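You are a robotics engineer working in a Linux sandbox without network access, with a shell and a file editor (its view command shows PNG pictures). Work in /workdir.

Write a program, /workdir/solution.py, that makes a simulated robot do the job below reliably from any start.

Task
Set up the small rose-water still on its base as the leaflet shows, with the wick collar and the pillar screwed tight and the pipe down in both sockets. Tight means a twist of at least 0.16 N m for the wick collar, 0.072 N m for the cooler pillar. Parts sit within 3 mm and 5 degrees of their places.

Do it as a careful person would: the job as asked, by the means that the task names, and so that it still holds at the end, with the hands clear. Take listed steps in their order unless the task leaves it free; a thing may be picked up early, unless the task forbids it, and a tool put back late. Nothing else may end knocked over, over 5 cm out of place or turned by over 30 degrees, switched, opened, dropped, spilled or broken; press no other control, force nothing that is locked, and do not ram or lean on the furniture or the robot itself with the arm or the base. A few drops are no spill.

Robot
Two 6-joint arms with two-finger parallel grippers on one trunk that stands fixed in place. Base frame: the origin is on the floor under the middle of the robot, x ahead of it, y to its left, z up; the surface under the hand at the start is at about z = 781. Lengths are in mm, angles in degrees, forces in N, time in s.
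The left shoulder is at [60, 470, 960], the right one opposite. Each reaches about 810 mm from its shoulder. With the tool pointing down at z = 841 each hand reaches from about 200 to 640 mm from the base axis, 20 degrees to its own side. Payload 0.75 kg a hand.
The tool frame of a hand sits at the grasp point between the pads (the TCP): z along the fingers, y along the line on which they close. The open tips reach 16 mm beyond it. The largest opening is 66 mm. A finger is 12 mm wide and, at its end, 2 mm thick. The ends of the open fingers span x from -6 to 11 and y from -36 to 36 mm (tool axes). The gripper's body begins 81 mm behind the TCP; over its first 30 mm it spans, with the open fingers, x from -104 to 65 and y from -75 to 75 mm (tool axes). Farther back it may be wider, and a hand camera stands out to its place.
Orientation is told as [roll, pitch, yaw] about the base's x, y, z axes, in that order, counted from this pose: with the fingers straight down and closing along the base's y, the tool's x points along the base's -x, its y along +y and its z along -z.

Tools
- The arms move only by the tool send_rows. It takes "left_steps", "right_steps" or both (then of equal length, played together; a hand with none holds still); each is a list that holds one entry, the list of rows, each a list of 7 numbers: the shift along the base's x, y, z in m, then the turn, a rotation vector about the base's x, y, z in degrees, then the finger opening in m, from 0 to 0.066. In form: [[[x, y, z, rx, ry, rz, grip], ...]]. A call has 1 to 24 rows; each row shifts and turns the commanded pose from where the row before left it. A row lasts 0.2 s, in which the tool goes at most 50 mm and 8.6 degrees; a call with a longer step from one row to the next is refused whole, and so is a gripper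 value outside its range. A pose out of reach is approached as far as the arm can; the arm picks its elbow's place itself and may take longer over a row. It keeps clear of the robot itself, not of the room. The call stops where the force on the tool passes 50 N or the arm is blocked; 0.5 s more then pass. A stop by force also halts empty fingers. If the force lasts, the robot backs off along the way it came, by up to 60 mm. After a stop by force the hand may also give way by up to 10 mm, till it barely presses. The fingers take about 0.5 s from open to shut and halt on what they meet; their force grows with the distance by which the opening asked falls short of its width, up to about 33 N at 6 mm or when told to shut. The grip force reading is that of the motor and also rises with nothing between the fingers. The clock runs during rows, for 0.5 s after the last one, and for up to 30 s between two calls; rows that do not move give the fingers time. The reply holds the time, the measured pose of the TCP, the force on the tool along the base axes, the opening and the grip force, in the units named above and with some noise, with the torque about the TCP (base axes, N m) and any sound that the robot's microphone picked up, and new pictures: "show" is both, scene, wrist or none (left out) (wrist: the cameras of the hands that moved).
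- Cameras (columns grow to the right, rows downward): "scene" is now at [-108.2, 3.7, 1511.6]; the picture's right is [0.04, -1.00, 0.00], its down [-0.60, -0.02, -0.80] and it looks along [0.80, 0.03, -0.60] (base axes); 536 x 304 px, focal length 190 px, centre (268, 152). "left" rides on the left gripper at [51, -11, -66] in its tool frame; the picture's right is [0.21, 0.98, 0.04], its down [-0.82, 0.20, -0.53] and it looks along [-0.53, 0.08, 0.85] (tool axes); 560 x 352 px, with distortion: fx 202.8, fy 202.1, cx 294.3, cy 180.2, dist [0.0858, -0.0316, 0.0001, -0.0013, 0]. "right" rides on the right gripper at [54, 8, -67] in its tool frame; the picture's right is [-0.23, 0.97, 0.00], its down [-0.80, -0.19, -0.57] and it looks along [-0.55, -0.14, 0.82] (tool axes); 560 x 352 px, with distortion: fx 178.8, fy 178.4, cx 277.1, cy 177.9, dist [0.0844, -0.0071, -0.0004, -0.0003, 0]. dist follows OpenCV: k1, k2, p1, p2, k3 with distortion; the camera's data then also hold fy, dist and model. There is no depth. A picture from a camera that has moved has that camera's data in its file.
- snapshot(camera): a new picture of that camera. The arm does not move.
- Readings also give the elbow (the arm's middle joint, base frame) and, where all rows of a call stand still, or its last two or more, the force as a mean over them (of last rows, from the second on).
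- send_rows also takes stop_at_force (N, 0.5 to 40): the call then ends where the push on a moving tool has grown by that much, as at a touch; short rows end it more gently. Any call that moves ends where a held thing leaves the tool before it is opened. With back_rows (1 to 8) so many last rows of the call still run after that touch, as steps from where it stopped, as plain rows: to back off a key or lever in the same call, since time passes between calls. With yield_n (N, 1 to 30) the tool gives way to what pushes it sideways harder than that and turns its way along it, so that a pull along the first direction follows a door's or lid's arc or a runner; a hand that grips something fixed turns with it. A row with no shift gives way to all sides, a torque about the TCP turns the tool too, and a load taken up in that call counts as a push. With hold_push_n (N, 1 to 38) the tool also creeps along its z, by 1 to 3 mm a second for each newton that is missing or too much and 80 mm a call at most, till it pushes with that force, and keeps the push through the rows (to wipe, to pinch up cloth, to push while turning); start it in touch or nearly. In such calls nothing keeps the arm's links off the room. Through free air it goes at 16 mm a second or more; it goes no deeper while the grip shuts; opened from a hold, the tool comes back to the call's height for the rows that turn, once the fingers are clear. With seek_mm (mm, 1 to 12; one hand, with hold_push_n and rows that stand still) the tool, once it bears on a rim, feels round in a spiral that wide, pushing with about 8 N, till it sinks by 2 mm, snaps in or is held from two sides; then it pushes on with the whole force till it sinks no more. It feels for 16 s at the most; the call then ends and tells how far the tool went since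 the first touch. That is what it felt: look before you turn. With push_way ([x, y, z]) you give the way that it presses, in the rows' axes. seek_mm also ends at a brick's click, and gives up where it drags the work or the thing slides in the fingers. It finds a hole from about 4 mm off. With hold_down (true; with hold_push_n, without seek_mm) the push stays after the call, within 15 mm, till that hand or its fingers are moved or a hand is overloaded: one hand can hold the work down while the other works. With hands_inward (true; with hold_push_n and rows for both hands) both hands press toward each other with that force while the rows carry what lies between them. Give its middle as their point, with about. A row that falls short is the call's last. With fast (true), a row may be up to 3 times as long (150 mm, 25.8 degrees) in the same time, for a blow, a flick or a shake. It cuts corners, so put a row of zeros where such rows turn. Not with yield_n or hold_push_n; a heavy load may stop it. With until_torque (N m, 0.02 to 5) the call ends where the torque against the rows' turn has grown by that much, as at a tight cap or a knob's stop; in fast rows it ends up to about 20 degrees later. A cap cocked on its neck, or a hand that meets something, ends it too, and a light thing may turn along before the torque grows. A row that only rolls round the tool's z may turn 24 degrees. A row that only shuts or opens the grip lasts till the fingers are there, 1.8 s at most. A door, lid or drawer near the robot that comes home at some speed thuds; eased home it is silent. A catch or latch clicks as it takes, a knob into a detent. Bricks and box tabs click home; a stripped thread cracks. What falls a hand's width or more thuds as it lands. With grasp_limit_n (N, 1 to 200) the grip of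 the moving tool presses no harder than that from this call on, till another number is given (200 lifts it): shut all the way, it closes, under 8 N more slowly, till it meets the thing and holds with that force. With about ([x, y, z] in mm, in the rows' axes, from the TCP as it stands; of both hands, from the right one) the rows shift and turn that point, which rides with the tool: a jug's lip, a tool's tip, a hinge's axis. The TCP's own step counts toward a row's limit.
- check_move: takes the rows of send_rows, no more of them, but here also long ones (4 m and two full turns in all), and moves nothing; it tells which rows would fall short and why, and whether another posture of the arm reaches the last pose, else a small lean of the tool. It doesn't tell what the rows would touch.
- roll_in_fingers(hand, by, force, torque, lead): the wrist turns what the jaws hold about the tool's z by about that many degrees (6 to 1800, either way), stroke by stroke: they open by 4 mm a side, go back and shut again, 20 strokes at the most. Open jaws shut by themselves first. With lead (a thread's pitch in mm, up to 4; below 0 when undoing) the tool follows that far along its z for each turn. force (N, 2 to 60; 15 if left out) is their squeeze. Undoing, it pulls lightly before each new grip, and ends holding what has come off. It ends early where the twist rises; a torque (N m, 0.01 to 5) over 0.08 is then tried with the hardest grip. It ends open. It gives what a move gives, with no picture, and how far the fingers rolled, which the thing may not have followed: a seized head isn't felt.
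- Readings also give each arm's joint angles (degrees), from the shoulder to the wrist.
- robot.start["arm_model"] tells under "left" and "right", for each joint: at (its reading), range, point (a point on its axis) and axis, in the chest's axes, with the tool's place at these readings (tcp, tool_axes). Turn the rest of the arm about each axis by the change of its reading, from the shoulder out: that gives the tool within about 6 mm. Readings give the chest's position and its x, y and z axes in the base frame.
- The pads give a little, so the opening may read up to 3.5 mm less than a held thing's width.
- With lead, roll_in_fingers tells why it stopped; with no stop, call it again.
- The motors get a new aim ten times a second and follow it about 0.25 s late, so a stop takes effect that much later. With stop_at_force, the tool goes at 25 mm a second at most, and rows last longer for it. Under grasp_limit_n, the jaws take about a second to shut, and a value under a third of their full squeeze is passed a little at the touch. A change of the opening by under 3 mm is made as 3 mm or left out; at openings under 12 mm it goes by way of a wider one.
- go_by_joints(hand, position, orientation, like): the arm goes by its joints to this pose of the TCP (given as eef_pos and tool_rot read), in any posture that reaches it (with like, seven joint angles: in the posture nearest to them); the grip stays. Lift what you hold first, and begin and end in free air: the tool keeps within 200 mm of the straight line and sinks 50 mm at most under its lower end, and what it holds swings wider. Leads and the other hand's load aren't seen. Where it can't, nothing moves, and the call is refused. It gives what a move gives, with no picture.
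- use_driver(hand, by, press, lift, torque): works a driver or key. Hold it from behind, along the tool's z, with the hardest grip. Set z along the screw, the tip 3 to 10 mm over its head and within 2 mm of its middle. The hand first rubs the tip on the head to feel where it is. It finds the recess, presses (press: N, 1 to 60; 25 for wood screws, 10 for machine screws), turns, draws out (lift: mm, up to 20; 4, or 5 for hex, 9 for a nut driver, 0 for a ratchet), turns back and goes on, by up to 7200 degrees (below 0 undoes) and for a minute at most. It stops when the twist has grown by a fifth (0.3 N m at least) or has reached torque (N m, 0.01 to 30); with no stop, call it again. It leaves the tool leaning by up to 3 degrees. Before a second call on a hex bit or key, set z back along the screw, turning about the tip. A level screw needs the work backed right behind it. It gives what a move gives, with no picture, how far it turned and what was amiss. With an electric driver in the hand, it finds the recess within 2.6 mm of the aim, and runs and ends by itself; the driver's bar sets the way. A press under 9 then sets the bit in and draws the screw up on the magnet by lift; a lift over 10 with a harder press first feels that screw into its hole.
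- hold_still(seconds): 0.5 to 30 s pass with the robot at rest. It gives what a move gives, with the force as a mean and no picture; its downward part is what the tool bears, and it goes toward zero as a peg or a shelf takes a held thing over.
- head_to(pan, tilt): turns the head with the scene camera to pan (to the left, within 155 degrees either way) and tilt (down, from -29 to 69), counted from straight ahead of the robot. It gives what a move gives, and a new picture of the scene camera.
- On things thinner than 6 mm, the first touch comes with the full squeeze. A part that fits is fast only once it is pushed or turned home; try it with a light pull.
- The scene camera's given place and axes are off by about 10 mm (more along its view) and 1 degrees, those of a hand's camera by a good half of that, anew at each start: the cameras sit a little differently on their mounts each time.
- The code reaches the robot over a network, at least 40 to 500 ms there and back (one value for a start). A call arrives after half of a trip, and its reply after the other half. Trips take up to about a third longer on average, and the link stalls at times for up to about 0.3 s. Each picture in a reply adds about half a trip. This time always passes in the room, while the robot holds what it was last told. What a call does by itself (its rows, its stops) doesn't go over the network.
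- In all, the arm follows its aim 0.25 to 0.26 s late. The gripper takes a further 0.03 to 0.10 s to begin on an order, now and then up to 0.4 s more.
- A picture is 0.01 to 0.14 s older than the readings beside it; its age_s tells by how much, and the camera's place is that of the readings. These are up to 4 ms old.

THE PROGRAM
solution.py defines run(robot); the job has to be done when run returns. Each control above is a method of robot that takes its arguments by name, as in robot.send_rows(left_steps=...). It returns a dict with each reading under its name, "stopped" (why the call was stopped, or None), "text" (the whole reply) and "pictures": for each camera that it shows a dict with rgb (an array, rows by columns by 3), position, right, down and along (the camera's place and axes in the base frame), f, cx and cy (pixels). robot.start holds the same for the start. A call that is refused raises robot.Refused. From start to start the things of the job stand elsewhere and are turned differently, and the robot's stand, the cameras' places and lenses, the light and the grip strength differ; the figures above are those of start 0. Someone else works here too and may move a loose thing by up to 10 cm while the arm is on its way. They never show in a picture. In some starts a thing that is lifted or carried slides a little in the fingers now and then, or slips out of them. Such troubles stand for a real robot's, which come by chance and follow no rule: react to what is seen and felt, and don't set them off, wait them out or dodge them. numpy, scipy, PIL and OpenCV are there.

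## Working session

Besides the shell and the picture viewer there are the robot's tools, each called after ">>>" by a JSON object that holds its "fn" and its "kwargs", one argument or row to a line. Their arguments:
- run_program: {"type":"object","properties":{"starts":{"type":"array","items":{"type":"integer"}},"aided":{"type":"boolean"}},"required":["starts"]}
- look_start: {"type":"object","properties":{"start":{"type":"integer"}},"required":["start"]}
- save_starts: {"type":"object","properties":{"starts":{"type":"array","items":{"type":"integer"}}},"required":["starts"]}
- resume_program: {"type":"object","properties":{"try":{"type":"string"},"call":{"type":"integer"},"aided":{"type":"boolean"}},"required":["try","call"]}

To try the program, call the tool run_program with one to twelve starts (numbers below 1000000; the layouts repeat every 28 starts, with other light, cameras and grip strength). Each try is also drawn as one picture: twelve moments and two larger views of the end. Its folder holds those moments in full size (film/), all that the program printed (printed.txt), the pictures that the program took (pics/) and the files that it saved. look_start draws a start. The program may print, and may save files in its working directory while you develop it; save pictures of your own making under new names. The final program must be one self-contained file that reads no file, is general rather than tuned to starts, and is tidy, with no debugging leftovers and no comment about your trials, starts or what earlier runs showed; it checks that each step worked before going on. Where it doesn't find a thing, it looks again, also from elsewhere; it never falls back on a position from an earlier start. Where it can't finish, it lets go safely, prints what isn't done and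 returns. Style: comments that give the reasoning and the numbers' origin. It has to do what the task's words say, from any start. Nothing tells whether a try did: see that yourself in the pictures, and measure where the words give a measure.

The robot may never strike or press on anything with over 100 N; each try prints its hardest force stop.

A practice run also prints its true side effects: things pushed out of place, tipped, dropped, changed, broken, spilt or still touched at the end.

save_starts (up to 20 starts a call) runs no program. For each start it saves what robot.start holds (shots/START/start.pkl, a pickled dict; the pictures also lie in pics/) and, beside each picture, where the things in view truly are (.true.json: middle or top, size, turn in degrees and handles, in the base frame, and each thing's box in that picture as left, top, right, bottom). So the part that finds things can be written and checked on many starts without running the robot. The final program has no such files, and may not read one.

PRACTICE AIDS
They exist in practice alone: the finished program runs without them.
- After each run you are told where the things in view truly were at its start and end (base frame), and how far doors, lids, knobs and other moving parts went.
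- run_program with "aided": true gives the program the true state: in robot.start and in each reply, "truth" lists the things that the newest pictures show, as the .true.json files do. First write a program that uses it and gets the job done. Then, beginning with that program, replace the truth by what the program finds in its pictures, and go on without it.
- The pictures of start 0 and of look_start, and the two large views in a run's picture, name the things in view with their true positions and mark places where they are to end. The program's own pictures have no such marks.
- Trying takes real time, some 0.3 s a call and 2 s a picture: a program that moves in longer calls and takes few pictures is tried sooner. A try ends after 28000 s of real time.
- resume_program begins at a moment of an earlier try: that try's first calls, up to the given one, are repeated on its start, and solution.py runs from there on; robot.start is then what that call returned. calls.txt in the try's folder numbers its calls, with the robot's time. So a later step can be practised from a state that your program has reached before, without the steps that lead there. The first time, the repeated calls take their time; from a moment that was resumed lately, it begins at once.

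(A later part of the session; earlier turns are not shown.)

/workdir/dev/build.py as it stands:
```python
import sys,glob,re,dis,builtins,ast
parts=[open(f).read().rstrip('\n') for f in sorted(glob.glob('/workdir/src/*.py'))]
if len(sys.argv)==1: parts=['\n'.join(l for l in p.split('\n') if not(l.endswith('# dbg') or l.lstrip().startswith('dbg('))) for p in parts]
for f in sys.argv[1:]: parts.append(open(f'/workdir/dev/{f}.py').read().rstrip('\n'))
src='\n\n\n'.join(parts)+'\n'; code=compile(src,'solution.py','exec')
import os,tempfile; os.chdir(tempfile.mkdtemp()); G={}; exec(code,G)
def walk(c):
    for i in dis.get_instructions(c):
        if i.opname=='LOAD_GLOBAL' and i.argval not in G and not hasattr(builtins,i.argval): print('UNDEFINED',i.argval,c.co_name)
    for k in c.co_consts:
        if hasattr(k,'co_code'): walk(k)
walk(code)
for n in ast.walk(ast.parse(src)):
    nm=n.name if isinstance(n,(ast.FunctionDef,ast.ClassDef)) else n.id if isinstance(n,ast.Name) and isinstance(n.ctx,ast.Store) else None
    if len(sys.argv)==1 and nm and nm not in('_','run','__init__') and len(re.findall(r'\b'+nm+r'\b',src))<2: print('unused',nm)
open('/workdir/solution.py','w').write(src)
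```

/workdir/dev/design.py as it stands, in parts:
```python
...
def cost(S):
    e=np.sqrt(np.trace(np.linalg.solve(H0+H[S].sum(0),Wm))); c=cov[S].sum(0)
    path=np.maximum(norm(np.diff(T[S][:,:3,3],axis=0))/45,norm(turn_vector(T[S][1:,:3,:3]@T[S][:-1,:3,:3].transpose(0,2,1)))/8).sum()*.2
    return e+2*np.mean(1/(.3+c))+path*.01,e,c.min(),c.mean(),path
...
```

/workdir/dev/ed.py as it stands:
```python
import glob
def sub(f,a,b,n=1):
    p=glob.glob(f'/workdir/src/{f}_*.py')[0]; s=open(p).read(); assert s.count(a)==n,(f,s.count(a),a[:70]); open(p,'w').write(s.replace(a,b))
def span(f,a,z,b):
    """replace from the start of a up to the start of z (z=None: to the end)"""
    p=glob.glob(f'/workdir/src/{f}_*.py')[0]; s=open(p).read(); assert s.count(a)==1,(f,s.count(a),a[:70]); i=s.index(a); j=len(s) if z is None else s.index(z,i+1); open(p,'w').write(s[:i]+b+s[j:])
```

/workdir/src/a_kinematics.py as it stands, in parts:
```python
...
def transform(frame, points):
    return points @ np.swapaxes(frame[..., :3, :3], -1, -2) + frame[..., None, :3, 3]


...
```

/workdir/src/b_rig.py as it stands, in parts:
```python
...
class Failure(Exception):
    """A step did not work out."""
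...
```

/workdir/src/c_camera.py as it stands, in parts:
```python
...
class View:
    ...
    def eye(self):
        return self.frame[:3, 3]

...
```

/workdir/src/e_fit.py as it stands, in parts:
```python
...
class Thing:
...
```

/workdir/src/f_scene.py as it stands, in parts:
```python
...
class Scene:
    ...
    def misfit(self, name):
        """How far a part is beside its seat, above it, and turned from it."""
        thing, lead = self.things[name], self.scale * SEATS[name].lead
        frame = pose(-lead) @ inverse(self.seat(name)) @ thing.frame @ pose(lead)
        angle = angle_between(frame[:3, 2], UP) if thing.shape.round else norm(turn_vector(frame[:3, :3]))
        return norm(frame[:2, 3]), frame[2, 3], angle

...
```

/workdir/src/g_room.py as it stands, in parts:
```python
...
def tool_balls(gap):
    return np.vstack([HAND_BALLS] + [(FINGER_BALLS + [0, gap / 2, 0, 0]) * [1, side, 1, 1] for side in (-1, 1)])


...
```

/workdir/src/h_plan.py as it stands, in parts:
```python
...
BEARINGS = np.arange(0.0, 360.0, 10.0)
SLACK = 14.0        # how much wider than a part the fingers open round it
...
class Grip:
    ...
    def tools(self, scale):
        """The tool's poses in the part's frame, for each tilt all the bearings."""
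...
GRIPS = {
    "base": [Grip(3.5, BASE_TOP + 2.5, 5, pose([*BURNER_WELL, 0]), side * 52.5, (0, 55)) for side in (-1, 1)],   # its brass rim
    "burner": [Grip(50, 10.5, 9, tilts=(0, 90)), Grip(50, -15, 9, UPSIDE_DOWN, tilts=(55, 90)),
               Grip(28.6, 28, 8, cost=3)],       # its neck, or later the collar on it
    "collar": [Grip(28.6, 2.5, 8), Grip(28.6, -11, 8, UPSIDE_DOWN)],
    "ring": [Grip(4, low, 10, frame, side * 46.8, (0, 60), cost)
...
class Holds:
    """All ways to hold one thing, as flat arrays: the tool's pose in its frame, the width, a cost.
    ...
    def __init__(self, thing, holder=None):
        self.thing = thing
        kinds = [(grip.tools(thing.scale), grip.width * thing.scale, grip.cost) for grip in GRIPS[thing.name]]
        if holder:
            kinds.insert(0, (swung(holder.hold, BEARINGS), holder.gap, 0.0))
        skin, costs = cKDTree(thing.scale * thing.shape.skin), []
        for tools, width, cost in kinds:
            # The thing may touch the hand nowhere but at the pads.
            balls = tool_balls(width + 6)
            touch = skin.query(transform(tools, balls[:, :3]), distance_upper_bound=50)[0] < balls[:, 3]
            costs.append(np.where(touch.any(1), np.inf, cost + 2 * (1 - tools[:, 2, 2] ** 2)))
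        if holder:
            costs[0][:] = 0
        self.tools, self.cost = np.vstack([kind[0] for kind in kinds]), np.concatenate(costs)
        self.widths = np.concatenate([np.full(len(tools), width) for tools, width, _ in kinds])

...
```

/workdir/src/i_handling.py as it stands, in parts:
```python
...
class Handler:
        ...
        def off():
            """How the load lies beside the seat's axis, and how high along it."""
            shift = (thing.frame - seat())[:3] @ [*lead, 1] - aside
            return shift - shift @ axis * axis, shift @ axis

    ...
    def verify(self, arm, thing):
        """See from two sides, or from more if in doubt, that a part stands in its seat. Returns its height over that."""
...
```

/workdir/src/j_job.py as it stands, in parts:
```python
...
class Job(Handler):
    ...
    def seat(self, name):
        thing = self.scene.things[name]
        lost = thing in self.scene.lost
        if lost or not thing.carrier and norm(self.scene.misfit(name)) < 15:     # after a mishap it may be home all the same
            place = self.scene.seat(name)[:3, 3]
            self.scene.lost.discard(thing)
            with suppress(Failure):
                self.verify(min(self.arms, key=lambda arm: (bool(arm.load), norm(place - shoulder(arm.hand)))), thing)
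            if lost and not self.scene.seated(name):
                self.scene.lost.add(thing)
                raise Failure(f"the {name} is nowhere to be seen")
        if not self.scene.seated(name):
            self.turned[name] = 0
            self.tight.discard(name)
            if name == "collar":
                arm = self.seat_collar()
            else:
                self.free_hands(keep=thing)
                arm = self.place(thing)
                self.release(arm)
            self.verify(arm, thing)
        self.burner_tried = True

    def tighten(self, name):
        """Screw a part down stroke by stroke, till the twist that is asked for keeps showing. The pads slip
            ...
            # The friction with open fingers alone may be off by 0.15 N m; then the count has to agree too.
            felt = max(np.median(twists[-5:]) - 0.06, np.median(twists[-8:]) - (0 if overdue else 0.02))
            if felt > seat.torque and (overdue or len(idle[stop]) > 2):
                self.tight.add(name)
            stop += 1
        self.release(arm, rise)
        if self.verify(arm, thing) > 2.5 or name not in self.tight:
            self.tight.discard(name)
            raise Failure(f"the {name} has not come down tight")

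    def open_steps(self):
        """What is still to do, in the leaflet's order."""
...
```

```bash
cd /workdir && grep -B1 "FAIL drum" /tmp/mock_4.txt; cd dev && python3 - <<'EOF'
from ed import *
sub('j','''            self.verify(arm, thing)
        self.burner_tried = True
''','''            self.verify(arm, thing)
        self.burner_tried = True
        print("Seated the {}: {:.1f} mm aside, {:.1f} mm up, {:.1f} degrees off.".format(name, *self.scene.misfit(name)))
''')
sub('j','''            raise Failure(f"the {name} has not come down tight")
''','''            raise Failure(f"the {name} has not come down tight")
        print(f"Tightened the {name}: {self.turned[name]:.0f} degrees, {np.median(twists[-3:]):.2f} N m.")
''')
EOF
cd .. && python3 dev/build.py rec && rm -rf old/src9 && cp -r src old/src9 && df -h /workdir | tail -1 && du -sh runs
```

```text
   grip 60.3 55.1 0
FAIL drum the fingers have missed the drum 729
/dev/vda        252G   13G   69G  16% /
12G	runs
```

```bash
cd /workdir/dev && python3 - <<'EOF'
from ed import *
sub('h','''            # The thing may touch the hand nowhere but at the pads.
            balls = tool_balls(width + 6)
            touch = skin.query(transform(tools, balls[:, :3]), distance_upper_bound=50)[0] < balls[:, 3]
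            costs.append(np.where(touch.any(1), np.inf, cost + 2 * (1 - tools[:, 2, 2] ** 2)))
''','''            # The thing may touch the hand nowhere but at the pads, and the open fingers keep off what juts out of it.
            near, wide = ((skin.query(transform(tools, balls[:, :3]), distance_upper_bound=50)[0] - balls[:, 3]).min(1)
                          for balls in (tool_balls(width + 6), tool_balls(width + SLACK)))
            jutting = wide.reshape(-1, len(BEARINGS)).max(1).repeat(len(BEARINGS)) - wide > 2.5
            costs.append(np.where(near < 0, np.inf, cost + 10 * jutting + 2 * (1 - tools[:, 2, 2] ** 2)))
''')
EOF
python3 - <<'EOF'
from env import *
for n in GRIPS:
    t0=time.time(); h=Holds(Thing(n,np.eye(4))); c=h.cost.reshape(-1,36); ok=np.isfinite(c)
    j=(c-np.min(c,1,keepdims=True)>5)&ok
    print(n,round(time.time()-t0,2),ok.sum(),j.sum())
EOF
cd ..; python3 dev/build.py rec; (OMP_NUM_THREADS=1 timeout 400 python3 dev/mock.py 4 9:pipe 20 > /tmp/mA.txt 2>&1 & OMP_NUM_THREADS=1 timeout 400 python3 dev/mock.py 14:drum 16 18 > /tmp/mB.txt 2>&1; wait); grep -hv "^Seated\|^Tightened" /tmp/mA.txt /tmp/mB.txt; tail -17 /tmp/mA.txt
```

```text
base 1.21 1656 6
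burner 0.44 3024 0
collar 0.24 2160 0
ring 0.94 4288 0
pot 0.27 1224 0
basket 0.27 1728 0
head 0.37 2160 0
pillar 0.31 3096 0
bottle 0.54 3528 0
funnel 0.99 5448 0
drum 0.6 2096 194
pipe 1.4 6485 328
## 4
The still is set up.
   1271 sim s 92 s 460 MB; not home: []
## 9:pipe
   DROP pipe [ 442. -154.  781.] 87.0
Starting over with the pipe: the pipe has slipped out of the fingers.
The still is set up.
   1385 sim s 142 s 460 MB; not home: []
## 20
The still is set up.
   1297 sim s 88 s 593 MB; not home: []
## 14:drum
   DROP drum [700. -96. 819.] 30.0
Starting over with the drum: the drum has slipped out of the fingers.
The still is set up.
   1348 sim s 146 s 465 MB; not home: []
## 16
The still is set up.
   1321 sim s 79 s 562 MB; not home: []
## 18
The still is set up.
   1285 sim s 91 s 566 MB; not home: []
## 20
Seated the burner: 0.0 mm aside, -0.0 mm up, 0.0 degrees off.
Seated the collar: 0.0 mm aside, 5.6 mm up, 0.0 degrees off.
Tightened the collar: 1260 degrees, 0.30 N m.
Seated the burner: 0.1 mm aside, -0.0 mm up, 0.0 degrees off.
Seated the ring: 0.0 mm aside, 0.0 mm up, 0.0 degrees off.
Seated the pot: 1.0 mm aside, -0.1 mm up, 0.0 degrees off.
Seated the basket: 0.0 mm aside, 0.0 mm up, 0.0 degrees off.
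Seated the head: 0.1 mm aside, 0.0 mm up, 0.0 degrees off.
Seated the pillar: 0.0 mm aside, 3.9 mm up, 0.0 degrees off.
Tightened the pillar: 1522 degrees, 0.30 N m.
Seated the bottle: 0.1 mm aside, -0.0 mm up, 0.1 degrees off.
Seated the funnel: 0.1 mm aside, 0.0 mm up, 0.0 degrees off.
Seated the drum: 0.1 mm aside, -0.0 mm up, 0.3 degrees off.
Seated the pipe: 0.1 mm aside, -0.0 mm up, 0.1 degrees off.
The still is set up.
   1297 sim s 88 s 593 MB; not home: []<stdin>:4: RuntimeWarning: invalid value encountered in subtract
```

>>> {"fn": "run_program", "kwargs": {
  "starts": [45,48,49,42,30,60,72,74,80,53],
  "aided": true
}}

```text
start 45: the program ran to its end; ended at 1556 s after 988 calls; force stops 0; side effects: none; picture: runs/045_start45/film.png
truly, at the start (base frame, mm): still base middle [471.0, -28.0, 805.0], turned -85.0 degrees; spirit burner middle [476.0, -267.0, 831.0], turned -99.0 degrees; stove ring middle [517.0, -420.0, 847.0], turned 136.0 degrees; still pot middle [342.0, -382.0, 855.0], turned 71.0 degrees; petal basket middle [540.0, -264.0, 842.0], turned 103.0 degrees; onion head middle [369.0, -278.0, 853.0], turned 15.0 degrees; receiver bottle middle [623.0, 367.0, 848.0], turned -38.0 degrees; drip funnel middle [753.0, 278.0, 802.0], turned -71.0 degrees; cooler drum middle [510.0, 237.0, 843.0], turned 77.0 degrees; swan neck pipe middle [413.0, 314.0, 835.0], turned 80.0 degrees; wick collar middle [624.0, 292.0, 823.0], turned -84.0 degrees; cooler pillar middle [499.0, 374.0, 875.0], turned 14.0 degrees; small green t-shirt middle [493.0, 708.0, 823.0], its own corners (two of the hem, then the upper outer ends) [[469.0, 662.0, 796.0], [480.0, 727.0, 796.0], [481.0, 795.0, 796.0], [525.0, 639.0, 796.0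]], the middle of its top edge [513.0, 761.0, 816.0], 20% lying open; still pot board middle [446.0, -349.0, 800.0], turned 85.0 degrees; small wicker basket middle [488.0, 707.0, 826.0], turned -95.0 degrees
truly, at the end (base frame, mm): still base middle [471.0, -29.0, 805.0], turned -85.0 degrees; stove ring middle [466.0, 45.0, 844.0], turned -104.0 degrees; still pot middle [467.0, 44.0, 914.0], turned 6.0 degrees; onion head middle [467.0, 43.0, 989.0], turned -54.0 degrees; receiver bottle middle [479.0, -122.0, 839.0], turned -116.0 degrees; drip funnel middle [479.0, -122.0, 881.0], turned 164.0 degrees; cooler drum middle [498.0, -122.0, 958.0], turned -83.0 degrees; swan neck pipe middle [472.0, -41.0, 1028.0], turned -87.0 degrees; cooler pillar middle [535.0, -117.0, 891.0], turned 139.0 degrees; still pot board middle [446.0, -349.0, 800.0], turned 85.0 degrees; still cooler board middle [525.0, 294.0, 813.0], turned 80.0 degrees; small green t-shirt middle [493.0, 708.0, 823.0], its own corners (two of the hem, then the upper outer ends) [[469.0, 662.0, 796.0], [480.0, 727.0, 796.0], [481.0, 795.0, 796.0], [525.0, 639.0, 796.0]], the middle of its top edge [513.0, 761.0, 816.0], 20% lying open; small wicker basket middle [488.0, 707.0, 826.0], turned -95.0 degrees
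truly, parts that move: kitchen scale tare button slides from 0 (shut) to 2 (open) mm: -0 at the start, -0 to -0 on the way, -0 at the end
Seated the burner: 0.8 mm aside, 1.1 mm up, 0.4 degrees off.
Starting over with the collar: the bottle seems to have moved.
Seated the collar: 0.0 mm aside, 4.0 mm up, 0.0 degrees off.
Tightened the collar: 1380 degrees, 0.51 N m.
Seated the burner: 0.2 mm aside, 0.9 mm up, 0.8 degrees off.
Seated the ring: 1.0 mm aside, -0.5 mm up, 0.4 degrees off.
Seated the pot: 0.2 mm aside, 1.7 mm up, 0.1 degrees off.
Seated the basket: 0.7 mm aside, -0.7 mm up, 0.6 degrees off.
Seated the head: 1.8 mm aside, -0.1 mm up, 0.4 degrees off.
Seated the pillar: 0.0 mm aside, 3.8 mm up, 0.0 degrees off.
Tightened the pillar: 1600 degrees, 0.23 N m.
Seated the bottle: 0.5 mm aside, 0.6 mm up, 0.3 degrees off.
Seated the funnel: 0.6 mm aside, 0.2 mm up, 0.3 degrees off.
Starting over with the drum: the drum has slipped out of the fingers.
Seated the drum: 0.4 mm aside, 2.4 mm up, 1.6 degrees off.
Seated the pipe: 0.4 mm aside, 1.1 mm up, 1.6 degrees off.
The still is set up.

start 48: the program ran to its end; ended at 1673 s after 881 calls; force stops 0; side effects: rs burner on the floor; rs wick on the floor; picture: runs/045_start48/film.png
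truly, at the start (base frame, mm): still base middle [553.0, 84.0, 802.0], turned -69.0 degrees; spirit burner middle [479.0, 341.0, 826.0], turned -106.0 degrees; stove ring middle [345.0, 431.0, 842.0], turned -58.0 degrees; still pot middle [488.0, 501.0, 850.0], turned 31.0 degrees; petal basket middle [405.0, 280.0, 837.0], turned 121.0 degrees; onion head middle [544.0, 391.0, 848.0], turned 34.0 degrees; receiver bottle middle [528.0, -344.0, 843.0], turned -114.0 degrees; drip funnel middle [510.0, -221.0, 811.0], turned -78.0 degrees; cooler drum middle [613.0, -210.0, 838.0], turned -81.0 degrees; swan neck pipe middle [726.0, -250.0, 830.0], turned -81.0 degrees; wick collar middle [494.0, -294.0, 819.0], turned 63.0 degrees; cooler pillar middle [666.0, -331.0, 869.0], turned 62.0 degrees; still pot board middle [462.0, 409.0, 797.0], turned -61.0 degrees
truly, at the end (base frame, mm): still base middle [532.0, 62.0, 802.0], turned -79.0 degrees; stove ring middle [345.0, 431.0, 842.0], turned -58.0 degrees; still pot middle [488.0, 501.0, 850.0], turned 31.0 degrees; petal basket middle [405.0, 280.0, 837.0], turned 121.0 degrees; onion head middle [544.0, 391.0, 848.0], turned 34.0 degrees; receiver bottle middle [528.0, -344.0, 843.0], turned -114.0 degrees; drip funnel middle [510.0, -221.0, 811.0], turned -78.0 degrees; cooler drum middle [613.0, -210.0, 838.0], turned -81.0 degrees; swan neck pipe middle [726.0, -250.0, 830.0], turned -81.0 degrees; cooler pillar middle [666.0, -331.0, 869.0], turned 62.0 degrees; still pot board middle [462.0, 409.0, 797.0], turned -61.0 degrees; small green t-shirt middle [320.0, 776.0, 820.0], its own corners (two of the hem, then the upper outer ends) [[312.0, 724.0, 793.0], [302.0, 789.0, 793.0], [280.0, 854.0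, 793.0], [372.0, 721.0, 793.0]], the middle of its top edge [322.0, 833.0, 813.0], 20% lying open; small wicker basket middle [315.0, 773.0, 823.0], turned -77.0 degrees
truly, parts that move: kitchen scale tare button slides from 0 (shut) to 2 (open) mm: -0 at the start, -0 to -0 on the way, -0 at the end
Seated the burner: 0.6 mm aside, 1.5 mm up, 0.4 degrees off.
Seated the collar: 0.0 mm aside, 2.4 mm up, 0.0 degrees off.
Tightened the collar: 957 degrees, 0.44 N m.
Starting over with the burner: the burner cannot be brought over its seat.
Starting over with the burner: the burner has slipped out of the fingers.
Starting over with the burner: the collar seems to have moved.
Starting over with the collar: no hand can bring the collar to its place.
Starting over with the collar: no hand can bring the collar to its place.
Starting over with the collar: no hand can bring the collar to its place.
Starting over with the collar: no hand can bring the collar to its place.
Starting over with the collar: no hand can bring the collar to its place.
Stopped: no hand can bring the collar to its place. Not done: seat the collar, tighten the collar, seat the burner, seat the ring, seat the pot, seat the basket, seat the head, seat the pillar, tighten the pillar, seat the bottle, seat the funnel, seat the drum, seat the pipe.

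start 49: the program ran to its end; ended at 1695 s after 1042 calls; force stops 0; side effects: rs pipe is still touched; picture: runs/045_start49/film.png
truly, at the start (base frame, mm): still base middle [478.0, -86.0, 797.0], turned -81.0 degrees; spirit burner middle [435.0, -415.0, 820.0], turned -94.0 degrees; stove ring middle [555.0, -490.0, 837.0], turned 172.0 degrees; still pot middle [529.0, -363.0, 845.0], turned -33.0 degrees; petal basket middle [409.0, -347.0, 832.0], turned 36.0 degrees; onion head middle [449.0, -493.0, 843.0], turned -149.0 degrees; receiver bottle middle [492.0, 304.0, 841.0], turned -35.0 degrees; drip funnel middle [329.0, -385.0, 800.0], turned 158.0 degrees; cooler drum middle [435.0, 154.0, 835.0], turned 98.0 degrees; swan neck pipe middle [317.0, 198.0, 827.0], turned 98.0 degrees; wick collar middle [534.0, 246.0, 815.0], turned 8.0 degrees; cooler pillar middle [381.0, 282.0, 868.0], turned -67.0 degrees; still cooler board middle [431.0, 213.0, 805.0], turned 98.0 degrees
truly, at the end (base frame, mm): still base middle [479.0, -87.0, 797.0], turned -81.0 degrees; spirit burner middle [466.0, -12.0, 811.0], turned -85.0 degrees; stove ring middle [468.0, -13.0, 836.0], turned -108.0 degrees; still pot middle [468.0, -12.0, 908.0], turned 27.0 degrees; onion head middle [469.0, -11.0, 984.0], turned -60.0 degrees; drip funnel middle [495.0, -181.0, 874.0], turned 121.0 degrees; cooler drum middle [514.0, -177.0, 952.0], turned -81.0 degrees; swan neck pipe middle [378.0, 162.0, 922.0], turned -107.0 degrees; wick collar middle [466.0, -12.0, 833.0], turned 161.0 degrees; cooler pillar middle [552.0, -171.0, 884.0], turned -4.0 degrees; still cooler board middle [410.0, 201.0, 805.0], turned 96.0 degrees; saffron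 mortar middle [563.0, 512.0, 814.0], turned -106.0 degrees; kitchen scale tare button middle [778.0, 163.0, 799.0], slid to -0.0 (shut 0.0, open 2.0); rock candy stick middle [722.0, 407.0, 788.0], turned -69.0 degrees
truly, parts that move: kitchen scale tare button slides from 0 (shut) to 2 (open) mm: -0 at the start, -0 to -0 on the way, -0 at the end
Seated the burner: 0.4 mm aside, 1.6 mm up, 0.3 degrees off.
Seated the collar: 0.0 mm aside, 3.2 mm up, 0.0 degrees off.
Tightened the collar: 1420 degrees, 0.37 N m.
Seated the burner: 0.2 mm aside, 0.9 mm up, 0.9 degrees off.
Seated the ring: 0.8 mm aside, 1.2 mm up, 0.2 degrees off.
Seated the pot: 1.5 mm aside, 0.4 mm up, 0.3 degrees off.
Seated the basket: 0.5 mm aside, -0.7 mm up, 0.6 degrees off.
Seated the head: 0.8 mm aside, -0.4 mm up, 0.2 degrees off.
Seated the pillar: 0.0 mm aside, 3.8 mm up, 0.0 degrees off.
Tightened the pillar: 1680 degrees, 0.13 N m.
Seated the bottle: 0.8 mm aside, 0.3 mm up, 0.5 degrees off.
Seated the funnel: 1.0 mm aside, -0.4 mm up, 0.6 degrees off.
Seated the drum: 0.6 mm aside, 1.5 mm up, 1.9 degrees off.
Starting over with the pipe: the pipe is not where it was.
Starting over with the pipe: the pipe is not where it was.
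Starting over with the pipe: the pipe is not where it was.
Starting over with the pipe: the pipe is not where it was.
Starting over with the pipe: the pipe is not where it was.
Stopped: the pipe is not where it was. Not done: seat the pipe.

start 42: the program ran to its end; ended at 1700 s after 994 calls; force stops 0; side effects: none; picture: runs/045_start42/film.png
truly, at the start (base frame, mm): still base middle [509.0, 107.0, 803.0], turned -80.0 degrees; spirit burner middle [396.0, 338.0, 828.0], turned 137.0 degrees; stove ring middle [380.0, 511.0, 844.0], turned -14.0 degrees; still pot middle [523.0, 488.0, 851.0], turned 46.0 degrees; petal basket middle [465.0, 332.0, 839.0], turned 106.0 degrees; onion head middle [545.0, 375.0, 849.0], turned 79.0 degrees; receiver bottle middle [383.0, -286.0, 845.0], turned -4.0 degrees; drip funnel middle [328.0, -161.0, 807.0], turned -13.0 degrees; cooler drum middle [503.0, -155.0, 839.0], turned -92.0 degrees; swan neck pipe middle [605.0, -215.0, 832.0], turned -92.0 degrees; wick collar middle [408.0, -203.0, 821.0], turned 167.0 degrees; cooler pillar middle [532.0, -284.0, 870.0], turned 175.0 degrees; still cooler board middle [497.0, -212.0, 811.0], turned -92.0 degrees; still pot board middle [475.0, 433.0, 799.0], turned -86.0 degrees
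truly, at the end (base frame, mm): still base middle [485.0, 87.0, 803.0], turned -84.0 degrees; stove ring middle [478.0, 157.0, 840.0], turned -109.0 degrees; still pot middle [479.0, 158.0, 908.0], turned -32.0 degrees; onion head middle [478.0, 158.0, 980.0], turned 60.0 degrees; receiver bottle middle [495.0, -2.0, 835.0], turned 83.0 degrees; drip funnel middle [496.0, -2.0, 876.0], turned 34.0 degrees; cooler drum middle [513.0, 1.0, 950.0], turned -84.0 degrees; swan neck pipe middle [485.0, 79.0, 1017.0], turned -85.0 degrees; cooler pillar middle [549.0, 4.0, 886.0], turned -61.0 degrees; still pot board middle [475.0, 433.0, 799.0], turned -86.0 degrees
truly, parts that move: kitchen scale tare button slides from 0 (shut) to 2 (open) mm: -0 at the start, -0 to -0 on the way, -0 at the end
Seated the burner: 1.2 mm aside, 1.3 mm up, 0.2 degrees off.
Seated the collar: 0.0 mm aside, 3.2 mm up, 0.0 degrees off.
Tightened the collar: 1200 degrees, 0.34 N m.
Seated the burner: 0.5 mm aside, 0.7 mm up, 0.4 degrees off.
Seated the ring: 1.2 mm aside, 0.9 mm up, 0.3 degrees off.
Seated the pot: 0.5 mm aside, 0.7 mm up, 0.3 degrees off.
Seated the basket: 0.4 mm aside, -0.5 mm up, 0.4 degrees off.
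Seated the head: 1.0 mm aside, -1.0 mm up, 0.6 degrees off.
Seated the pillar: 0.0 mm aside, 3.1 mm up, 0.0 degrees off.
Tightened the pillar: 1540 degrees, 0.11 N m.
Seated the bottle: 0.9 mm aside, 0.2 mm up, 0.2 degrees off.
Seated the funnel: 1.1 mm aside, 0.3 mm up, 0.6 degrees off.
Seated the drum: 0.9 mm aside, 1.3 mm up, 1.2 degrees off.
Seated the pipe: 2.0 mm aside, -2.1 mm up, 1.3 degrees off.
The still is set up.

start 30: the program ran to its end; ended at 829 s after 389 calls; force stops 0; side effects: none; picture: runs/045_start30/film.png
truly, at the start (base frame, mm): still base middle [571.0, 69.0, 794.0], turned -64.0 degrees; spirit burner middle [604.0, -313.0, 818.0], turned -12.0 degrees; stove ring middle [530.0, -200.0, 834.0], turned 151.0 degrees; still pot middle [666.0, -171.0, 842.0], turned -112.0 degrees; petal basket middle [526.0, -329.0, 829.0], turned 129.0 degrees; onion head middle [681.0, -324.0, 840.0], turned 4.0 degrees; receiver bottle middle [393.0, 261.0, 836.0], turned -83.0 degrees; drip funnel middle [432.0, -252.0, 791.0], turned -30.0 degrees; cooler drum middle [451.0, 429.0, 830.0], turned -70.0 degrees; swan neck pipe middle [569.0, 411.0, 823.0], turned -70.0 degrees; wick collar middle [380.0, 326.0, 812.0], turned -8.0 degrees; cooler pillar middle [526.0, 320.0, 862.0], turned -92.0 degrees; still cooler board middle [466.0, 374.0, 802.0], turned -70.0 degrees
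truly, at the end (base frame, mm): still base middle [545.0, 44.0, 794.0], turned -75.0 degrees; spirit burner middle [418.0, -17.0, 802.0], turned -16.0 degrees; stove ring middle [530.0, -200.0, 834.0], turned 151.0 degrees; still pot middle [666.0, -171.0, 842.0], turned -112.0 degrees; petal basket middle [523.0, -331.0, 829.0], turned 129.0 degrees; onion head middle [681.0, -324.0, 840.0], turned 4.0 degrees; receiver bottle middle [393.0, 261.0, 836.0], turned -83.0 degrees; drip funnel middle [432.0, -252.0, 791.0], turned -30.0 degrees; cooler drum middle [451.0, 429.0, 830.0], turned -70.0 degrees; swan neck pipe middle [569.0, 411.0, 823.0], turned -70.0 degrees; wick collar middle [380.0, 326.0, 812.0], turned -8.0 degrees; cooler pillar middle [526.0, 320.0, 862.0], turned -92.0 degrees; still cooler board middle [466.0, 374.0, 802.0], turned -70.0 degrees; small green t-shirt middle [318.0, 774.0, 813.0], its own corners (two of the hem, then the upper outer ends) [[309.0, 723.0, 786.0], [300.0, 788.0, 785.0], [280.0, 853.0, 785.0], [369.0, 718.0, 785.0]], the middle of its top edge [321.0, 831.0, 806.0], 20% lying open
truly, parts that move: kitchen scale tare button slides from 0 (shut) to 2 (open) mm: -0 at the start, -0 to -0 on the way, -0 at the end
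Starting over with the burner: the burner has slipped out of the fingers.
Starting over with the burner: the fingers have missed the burner.
Starting over with the burner: the fingers have missed the burner.
Starting over with the burner: the fingers have missed the burner.
Starting over with the burner: the fingers have missed the burner.
Stopped: the fingers have missed the burner. Not done: seat the burner, seat the collar, tighten the collar, seat the ring, seat the pot, seat the basket, seat the head, seat the pillar, tighten the pillar, seat the bottle, seat the funnel, seat the drum, seat the pipe.

start 60: the program ran to its end; ended at 1958 s after 1222 calls; force stops 0; side effects: scale was pushed out of place; rs pipe is still touched; scale was dropped, not set down; picture: runs/045_start60/film.png
truly, at the start (base frame, mm): still base middle [480.0, -91.0, 792.0], turned -88.0 degrees; spirit burner middle [550.0, -336.0, 815.0], turned -103.0 degrees; stove ring middle [408.0, -427.0, 832.0], turned -142.0 degrees; still pot middle [559.0, -432.0, 839.0], turned 57.0 degrees; petal basket middle [483.0, -323.0, 827.0], turned -38.0 degrees; onion head middle [360.0, -309.0, 837.0], turned 102.0 degrees; receiver bottle middle [503.0, 375.0, 833.0], turned 62.0 degrees; drip funnel middle [290.0, -352.0, 795.0], turned -54.0 degrees; cooler drum middle [434.0, 237.0, 828.0], turned 90.0 degrees; swan neck pipe middle [330.0, 295.0, 820.0], turned 90.0 degrees; wick collar middle [517.0, 281.0, 809.0], turned 126.0 degrees; cooler pillar middle [401.0, 365.0, 859.0], turned 98.0 degrees; still cooler board middle [439.0, 294.0, 799.0], turned 90.0 degrees; still pot board middle [458.0, -394.0, 787.0], turned 88.0 degrees
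truly, at the end (base frame, mm): still base middle [482.0, -90.0, 792.0], turned -87.0 degrees; stove ring middle [477.0, -20.0, 829.0], turned -94.0 degrees; still pot middle [477.0, -20.0, 897.0], turned 68.0 degrees; onion head middle [478.0, -20.0, 969.0], turned 77.0 degrees; receiver bottle middle [488.0, -181.0, 824.0], turned 94.0 degrees; drip funnel middle [489.0, -181.0, 865.0], turned -123.0 degrees; cooler drum middle [506.0, -180.0, 939.0], turned -85.0 degrees; swan neck pipe middle [609.0, -587.0, 1084.0], turned -140.0 degrees; cooler pillar middle [542.0, -177.0, 874.0], turned 76.0 degrees; leaflet middle [764.0, -378.0, 908.0], turned -94.0 degrees; small green t-shirt middle [379.0, 657.0, 810.0], its own corners (two of the hem, then the upper outer ends) [[359.0, 609.0, 783.0], [364.0, 675.0, 783.0], [357.0, 742.0, 783.0], [417.0, 593.0, 783.0]], the middle of its top edge [392.0, 712.0, 803.0], 20% lying open; kitchen scale middle [512.0, 351.0, 803.0], turned 5.0 degrees; small wicker basket middle [373.0, 656.0, 813.0], turned -89.0 degrees; still cooler board middle [439.0, 294.0, 799.0], turned 90.0 degrees; still pot board middle [458.0, -393.0, 787.0], turned 88.0 degrees; saffron mortar middle [599.0, 579.0, 810.0], turned -89.0 degrees
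truly, parts that move: kitchen scale tare button slides from 0 (shut) to 2 (open) mm: -0 at the start, -0 to -0 on the way, -0 at the end; pepper mill crank turns from 0 (shut) to 360 (open) degrees: 0 at the start, 0 to 0 on the way, 0 at the end; pepper mill drawer slides from 0 (shut) to 70 (open) mm: -0 at the start, -0 to -0 on the way, -0 at the end
Seated the burner: 0.4 mm aside, 1.4 mm up, 0.6 degrees off.
Seated the collar: 0.0 mm aside, 4.3 mm up, 0.0 degrees off.
Tightened the collar: 1130 degrees, 0.32 N m.
Seated the burner: 0.5 mm aside, 0.8 mm up, 0.7 degrees off.
Seated the ring: 1.2 mm aside, 0.5 mm up, 0.8 degrees off.
Seated the pot: 0.4 mm aside, 0.5 mm up, 0.3 degrees off.
Seated the basket: 0.6 mm aside, -0.3 mm up, 0.3 degrees off.
Seated the head: 1.0 mm aside, 0.6 mm up, 0.3 degrees off.
Seated the pillar: 0.0 mm aside, 3.4 mm up, 0.0 degrees off.
Tightened the pillar: 1580 degrees, 0.17 N m.
Seated the bottle: 0.6 mm aside, -0.4 mm up, 0.4 degrees off.
Seated the funnel: 1.4 mm aside, 0.4 mm up, 1.0 degrees off.
Seated the drum: 0.8 mm aside, 1.8 mm up, 1.1 degrees off.
Starting over with the pipe: something was heard to fall.
Starting over with the pipe: the pipe has slipped out of the fingers.
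Starting over with the pipe: the right arm has no free way.
Starting over with the pipe: the right arm has no free way.
Starting over with the pipe: a pose was out of reach.
Stopped: no hand can bring the pipe to its place. Not done: seat the pipe.

start 72: the program ran to its end; ended at 1988 s after 1125 calls; force stops 0; side effects: none; picture: runs/045_start72/film.png
truly, at the start (base frame, mm): still base middle [547.0, 23.0, 804.0], turned -91.0 degrees; spirit burner middle [687.0, -174.0, 826.0], turned -172.0 degrees; stove ring middle [686.0, -337.0, 843.0], turned -41.0 degrees; still pot middle [530.0, -377.0, 851.0], turned 49.0 degrees; petal basket middle [598.0, -201.0, 838.0], turned 115.0 degrees; onion head middle [514.0, -237.0, 849.0], turned -56.0 degrees; receiver bottle middle [525.0, 495.0, 847.0], turned -178.0 degrees; drip funnel middle [411.0, -262.0, 807.0], turned -79.0 degrees; cooler drum middle [521.0, 349.0, 841.0], turned 122.0 degrees; swan neck pipe middle [393.0, 329.0, 828.0], turned 120.0 degrees; wick collar middle [587.0, 439.0, 822.0], turned -4.0 degrees; cooler pillar middle [417.0, 436.0, 873.0], turned 172.0 degrees; still pot board middle [593.0, -290.0, 798.0], turned 104.0 degrees; still cooler board middle [491.0, 399.0, 812.0], turned 125.0 degrees
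truly, at the end (base frame, mm): still base middle [550.0, 22.0, 804.0], turned -90.0 degrees; spirit burner middle [551.0, 94.0, 818.0], turned -105.0 degrees; stove ring middle [551.0, 96.0, 842.0], turned -50.0 degrees; still pot middle [552.0, 97.0, 912.0], turned 38.0 degrees; onion head middle [553.0, 97.0, 987.0], turned -116.0 degrees; receiver bottle middle [550.0, -71.0, 837.0], turned -150.0 degrees; drip funnel middle [550.0, -71.0, 880.0], turned -115.0 degrees; cooler drum middle [569.0, -70.0, 956.0], turned -93.0 degrees; swan neck pipe middle [550.0, 14.0, 1026.0], turned -92.0 degrees; wick collar middle [551.0, 94.0, 840.0], turned -47.0 degrees; cooler pillar middle [606.0, -72.0, 889.0], turned -118.0 degrees; still cooler board middle [491.0, 399.0, 812.0], turned 125.0 degrees; small green t-shirt middle [318.0, 735.0, 822.0], its own corners (two of the hem, then the upper outer ends) [[308.0, 684.0, 795.0], [300.0, 749.0, 794.0], [281.0, 815.0, 794.0], [368.0, 678.0, 794.0]], the middle of its top edge [322.0, 791.0, 815.0], 20% lying open; small wicker basket middle [313.0, 732.0, 825.0], turned -79.0 degrees; saffron mortar middle [549.0, 697.0, 821.0], turned -79.0 degrees; still pot board middle [593.0, -290.0, 798.0], turned 104.0 degrees
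truly, parts that move: kitchen scale tare button slides from 0 (shut) to 2 (open) mm: -0 at the start, -0 to -0 on the way, -0 at the end; pepper mill drawer slides from 0 (shut) to 70 (open) mm: 0 at the start, 0 to 0 on the way, 0 at the end
Seated the burner: 0.1 mm aside, 1.8 mm up, 0.7 degrees off.
Seated the collar: 0.0 mm aside, 2.3 mm up, 0.0 degrees off.
Tightened the collar: 1174 degrees, 0.49 N m.
Seated the burner: 0.6 mm aside, 1.1 mm up, 0.5 degrees off.
Seated the ring: 0.3 mm aside, 1.2 mm up, 0.4 degrees off.
Starting over with the pot: stopped in row 4 (left hand): the arm was blocked; the commanded pose is now the measured one.
Seated the pot: 0.4 mm aside, 0.7 mm up, 0.2 degrees off.
Seated the basket: 0.4 mm aside, 0.3 mm up, 0.1 degrees off.
Seated the head: 0.9 mm aside, -0.6 mm up, 0.3 degrees off.
Seated the pillar: 0.0 mm aside, 4.0 mm up, 0.0 degrees off.
Tightened the pillar: 1640 degrees, 0.30 N m.
Seated the bottle: 0.3 mm aside, 0.4 mm up, 0.3 degrees off.
Seated the funnel: 1.1 mm aside, -0.4 mm up, 0.3 degrees off.
Seated the drum: 0.2 mm aside, 1.3 mm up, 0.5 degrees off.
Starting over with the pipe: no hand can bring the pipe to its place.
Seated the pipe: 0.2 mm aside, -0.2 mm up, 0.5 degrees off.
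The still is set up.

start 74: the program ran to its end; ended at 2054 s after 1237 calls; force stops 0; side effects: none; picture: runs/045_start74/film.png
truly, at the start (base frame, mm): still base middle [466.0, 12.0, 791.0], turned 96.0 degrees; spirit burner middle [479.0, 305.0, 813.0], turned 93.0 degrees; stove ring middle [392.0, 378.0, 830.0], turned -174.0 degrees; still pot middle [509.0, 455.0, 838.0], turned -159.0 degrees; petal basket middle [417.0, 248.0, 825.0], turned 10.0 degrees; onion head middle [559.0, 317.0, 836.0], turned 93.0 degrees; receiver bottle middle [388.0, -403.0, 833.0], turned 151.0 degrees; drip funnel middle [329.0, -242.0, 787.0], turned -169.0 degrees; cooler drum middle [495.0, -261.0, 827.0], turned -96.0 degrees; swan neck pipe middle [595.0, -329.0, 820.0], turned -96.0 degrees; wick collar middle [365.0, -326.0, 808.0], turned -135.0 degrees; cooler pillar middle [516.0, -394.0, 859.0], turned -147.0 degrees; still cooler board middle [485.0, -318.0, 798.0], turned -96.0 degrees
truly, at the end (base frame, mm): still base middle [466.0, 11.0, 791.0], turned 96.0 degrees; spirit burner middle [474.0, -62.0, 804.0], turned 98.0 degrees; stove ring middle [473.0, -62.0, 828.0], turned -44.0 degrees; still pot middle [474.0, -62.0, 898.0], turned -114.0 degrees; onion head middle [474.0, -62.0, 971.0], turned -45.0 degrees; receiver bottle middle [456.0, 102.0, 823.0], turned 117.0 degrees; drip funnel middle [329.0, -242.0, 787.0], turned -169.0 degrees; cooler drum middle [495.0, -261.0, 827.0], turned -96.0 degrees; swan neck pipe middle [595.0, -329.0, 820.0], turned -96.0 degrees; cooler pillar middle [401.0, 96.0, 875.0], turned 1.0 degrees; still pot board middle [468.0, 364.0, 785.0], turned -66.0 degrees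; still cooler board middle [485.0, -318.0, 798.0], turned -96.0 degrees; small green t-shirt middle [339.0, 743.0, 809.0], its own corners (two of the hem, then the upper outer ends) [[323.0, 693.0, 782.0], [323.0, 759.0, 781.0], [311.0, 826.0, 781.0], [382.0, 681.0, 781.0]], the middle of its top edge [349.0, 798.0, 802.0], 20% lying open; small wicker basket middle [334.0, 741.0, 812.0], turned -85.0 degrees
truly, parts that move: kitchen scale tare button slides from 0 (shut) to 2 (open) mm: -0 at the start, -0 to -0 on the way, -0 at the end
Seated the burner: 0.7 mm aside, 1.4 mm up, 0.2 degrees off.
Seated the collar: 0.0 mm aside, 3.6 mm up, 0.0 degrees off.
Tightened the collar: 1100 degrees, 0.73 N m.
Seated the burner: 0.3 mm aside, 0.8 mm up, 0.7 degrees off.
Starting over with the ring: it is not clear how the ring lies in the fingers.
Starting over with the ring: it is not clear how the ring lies in the fingers.
Starting over with the ring: it is not clear how the ring lies in the fingers.
Seated the ring: 0.9 mm aside, 0.5 mm up, 0.5 degrees off.
Seated the pot: 0.7 mm aside, 0.9 mm up, 0.6 degrees off.
Seated the basket: 0.5 mm aside, -0.3 mm up, 0.2 degrees off.
Seated the head: 0.9 mm aside, -0.2 mm up, 0.7 degrees off.
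Seated the pillar: 0.0 mm aside, 4.1 mm up, 0.0 degrees off.
Tightened the pillar: 1740 degrees, 0.42 N m.
Starting over with the bottle: a pose was out of reach.
Seated the bottle: 1.1 mm aside, 0.1 mm up, 0.8 degrees off.
Starting over with the funnel: no hand can bring the funnel to its place.
Starting over with the funnel: no hand can bring the funnel to its place.
Starting over with the funnel: no hand can bring the funnel to its place.
Starting over with the funnel: no hand can bring the funnel to its place.
Starting over with the funnel: no hand can bring the funnel to its place.
Stopped: no hand can bring the funnel to its place. Not done: seat the funnel, seat the drum, seat the pipe.

start 80: the program ran to its end; ended at 2544 s after 1284 calls; force stops 0; side effects: none; picture: runs/045_start80/film.png
truly, at the start (base frame, mm): still base middle [510.0, -21.0, 791.0], turned -107.0 degrees; spirit burner middle [515.0, -288.0, 817.0], turned 36.0 degrees; stove ring middle [498.0, -419.0, 833.0], turned -85.0 degrees; still pot middle [323.0, -391.0, 841.0], turned 166.0 degrees; petal basket middle [424.0, -285.0, 828.0], turned 50.0 degrees; onion head middle [338.0, -279.0, 839.0], turned -86.0 degrees; receiver bottle middle [572.0, 480.0, 834.0], turned 154.0 degrees; drip funnel middle [632.0, 335.0, 801.0], turned -65.0 degrees; cooler drum middle [526.0, 317.0, 829.0], turned 102.0 degrees; swan neck pipe middle [407.0, 351.0, 821.0], turned 102.0 degrees; wick collar middle [600.0, 402.0, 809.0], turned -65.0 degrees; cooler pillar middle [464.0, 439.0, 861.0], turned -68.0 degrees; still pot board middle [413.0, -352.0, 786.0], turned 83.0 degrees; still cooler board middle [518.0, 375.0, 799.0], turned 102.0 degrees
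truly, at the end (base frame, mm): still base middle [510.0, -23.0, 791.0], turned -107.0 degrees; spirit burner middle [532.0, 47.0, 805.0], turned -85.0 degrees; stove ring middle [532.0, 47.0, 830.0], turned 100.0 degrees; still pot middle [532.0, 48.0, 900.0], turned -150.0 degrees; onion head middle [532.0, 49.0, 975.0], turned -171.0 degrees; receiver bottle middle [483.0, -112.0, 825.0], turned -132.0 degrees; drip funnel middle [483.0, -112.0, 867.0], turned -19.0 degrees; cooler drum middle [501.0, -117.0, 944.0], turned -109.0 degrees; swan neck pipe middle [506.0, -30.0, 1014.0], turned -108.0 degrees; cooler pillar middle [537.0, -129.0, 877.0], turned 154.0 degrees; still pot board middle [413.0, -352.0, 786.0], turned 83.0 degrees; still cooler board middle [517.0, 375.0, 799.0], turned 102.0 degrees; small green t-shirt middle [482.0, 726.0, 809.0], its own corners (two of the hem, then the upper outer ends) [[457.0, 680.0, 782.0], [469.0, 745.0, 781.0], [471.0, 813.0, 782.0], [513.0, 657.0, 782.0]], the middle of its top edge [502.0, 779.0, 802.0], 20% lying open; small wicker basket middle [477.0, 725.0, 812.0], turned -96.0 degrees
truly, parts that move: kitchen scale tare button slides from 0 (shut) to 2 (open) mm: -0 at the start, -0 to -0 on the way, -0 at the end; pepper mill crank turns from 0 (shut) to 360 (open) degrees: 0 at the start, 0 to 0 on the way, 0 at the end
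Seated the burner: 0.8 mm aside, 1.4 mm up, 0.4 degrees off.
Starting over with the collar: the bottle seems to have moved.
Seated the collar: 0.0 mm aside, 3.8 mm up, 0.0 degrees off.
Tightened the collar: 1340 degrees, 0.36 N m.
Seated the burner: 0.5 mm aside, 0.4 mm up, 0.5 degrees off.
Seated the ring: 0.5 mm aside, 0.5 mm up, 0.3 degrees off.
Seated the pot: 1.4 mm aside, 1.2 mm up, 0.4 degrees off.
Starting over with the basket: the basket has slipped out of the fingers.
Seated the basket: 0.5 mm aside, -0.2 mm up, 0.6 degrees off.
Seated the head: 0.1 mm aside, -0.5 mm up, 0.6 degrees off.
Seated the pillar: 0.0 mm aside, 4.0 mm up, 0.0 degrees off.
Tightened the pillar: 1486 degrees, 0.15 N m.
Seated the bottle: 0.2 mm aside, -0.1 mm up, 0.4 degrees off.
Seated the funnel: 1.3 mm aside, 0.3 mm up, 0.7 degrees off.
Seated the drum: 0.5 mm aside, 1.3 mm up, 1.4 degrees off.
Starting over with the pipe: it is not clear how the pipe lies in the fingers.
Starting over with the pipe: it is not clear how the pipe lies in the fingers.
Starting over with the pipe: it is not clear how the pipe lies in the fingers.
Starting over with the pipe: the fingers have missed the pipe.
Seated the pipe: 1.9 mm aside, -0.5 mm up, 2.5 degrees off.
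The still is set up.

start 53: the program ran to its end; ended at 1526 s after 891 calls; force stops 0; side effects: none; picture: runs/045_start53/film.png
truly, at the start (base frame, mm): still base middle [542.0, 38.0, 806.0], turned -77.0 degrees; spirit burner middle [399.0, 362.0, 831.0], turned 147.0 degrees; stove ring middle [451.0, 496.0, 847.0], turned -2.0 degrees; still pot middle [608.0, 396.0, 855.0], turned 7.0 degrees; petal basket middle [470.0, 316.0, 842.0], turned 127.0 degrees; onion head middle [545.0, 286.0, 853.0], turned -147.0 degrees; receiver bottle middle [389.0, -378.0, 849.0], turned -16.0 degrees; drip funnel middle [380.0, -218.0, 815.0], turned -87.0 degrees; cooler drum middle [487.0, -220.0, 843.0], turned -88.0 degrees; swan neck pipe middle [596.0, -275.0, 835.0], turned -88.0 degrees; wick collar middle [380.0, -306.0, 824.0], turned 48.0 degrees; cooler pillar middle [525.0, -350.0, 875.0], turned 64.0 degrees; still cooler board middle [484.0, -278.0, 814.0], turned -88.0 degrees
truly, at the end (base frame, mm): still base middle [543.0, 33.0, 806.0], turned -77.0 degrees; spirit burner middle [525.0, 104.0, 820.0], turned 175.0 degrees; stove ring middle [526.0, 105.0, 844.0], turned -114.0 degrees; still pot middle [525.0, 105.0, 914.0], turned 15.0 degrees; onion head middle [525.0, 105.0, 988.0], turned 175.0 degrees; receiver bottle middle [564.0, -56.0, 839.0], turned 91.0 degrees; drip funnel middle [564.0, -56.0, 881.0], turned -129.0 degrees; cooler drum middle [582.0, -52.0, 957.0], turned -77.0 degrees; swan neck pipe middle [542.0, 24.0, 1027.0], turned -77.0 degrees; wick collar middle [525.0, 104.0, 842.0], turned -151.0 degrees; cooler pillar middle [619.0, -44.0, 891.0], turned -167.0 degrees; still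 pot board middle [508.0, 396.0, 801.0], turned -115.0 degrees; still cooler board middle [484.0, -278.0, 814.0], turned -88.0 degrees; small green t-shirt middle [368.0, 777.0, 824.0], its own corners (two of the hem, then the upper outer ends) [[351.0, 728.0, 797.0], [352.0, 793.0, 796.0], [342.0, 861.0, 797.0], [410.0, 714.0, 797.0]], the middle of its top edge [379.0, 833.0, 817.0], 20% lying open; small wicker basket middle [363.0, 775.0, 827.0], turned -86.0 degrees
truly, parts that move: kitchen scale tare button slides from 0 (shut) to 2 (open) mm: -0 at the start, -0 to -0 on the way, -0 at the end; pepper mill crank turns from 0 (shut) to 360 (open) degrees: 0 at the start, 0 to 0 on the way, 0 at the end
Seated the burner: 1.1 mm aside, 1.3 mm up, 0.2 degrees off.
Seated the collar: 0.0 mm aside, 3.6 mm up, 0.0 degrees off.
Tightened the collar: 1100 degrees, 0.44 N m.
Seated the burner: 0.2 mm aside, 1.1 mm up, 0.2 degrees off.
Seated the ring: 0.8 mm aside, 0.6 mm up, 0.6 degrees off.
Seated the pot: 0.2 mm aside, 0.9 mm up, 0.1 degrees off.
Seated the basket: 0.7 mm aside, -0.4 mm up, 0.3 degrees off.
Seated the head: 0.4 mm aside, -0.4 mm up, 0.8 degrees off.
Seated the pillar: 0.0 mm aside, 2.6 mm up, 0.0 degrees off.
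Tightened the pillar: 1295 degrees, 0.17 N m.
Seated the bottle: 0.2 mm aside, 0.2 mm up, 0.5 degrees off.
Seated the funnel: 0.9 mm aside, 0.0 mm up, 0.7 degrees off.
Seated the drum: 0.7 mm aside, 1.8 mm up, 0.9 degrees off.
Seated the pipe: 0.8 mm aside, -0.2 mm up, 1.5 degrees off.
The still is set up.
```

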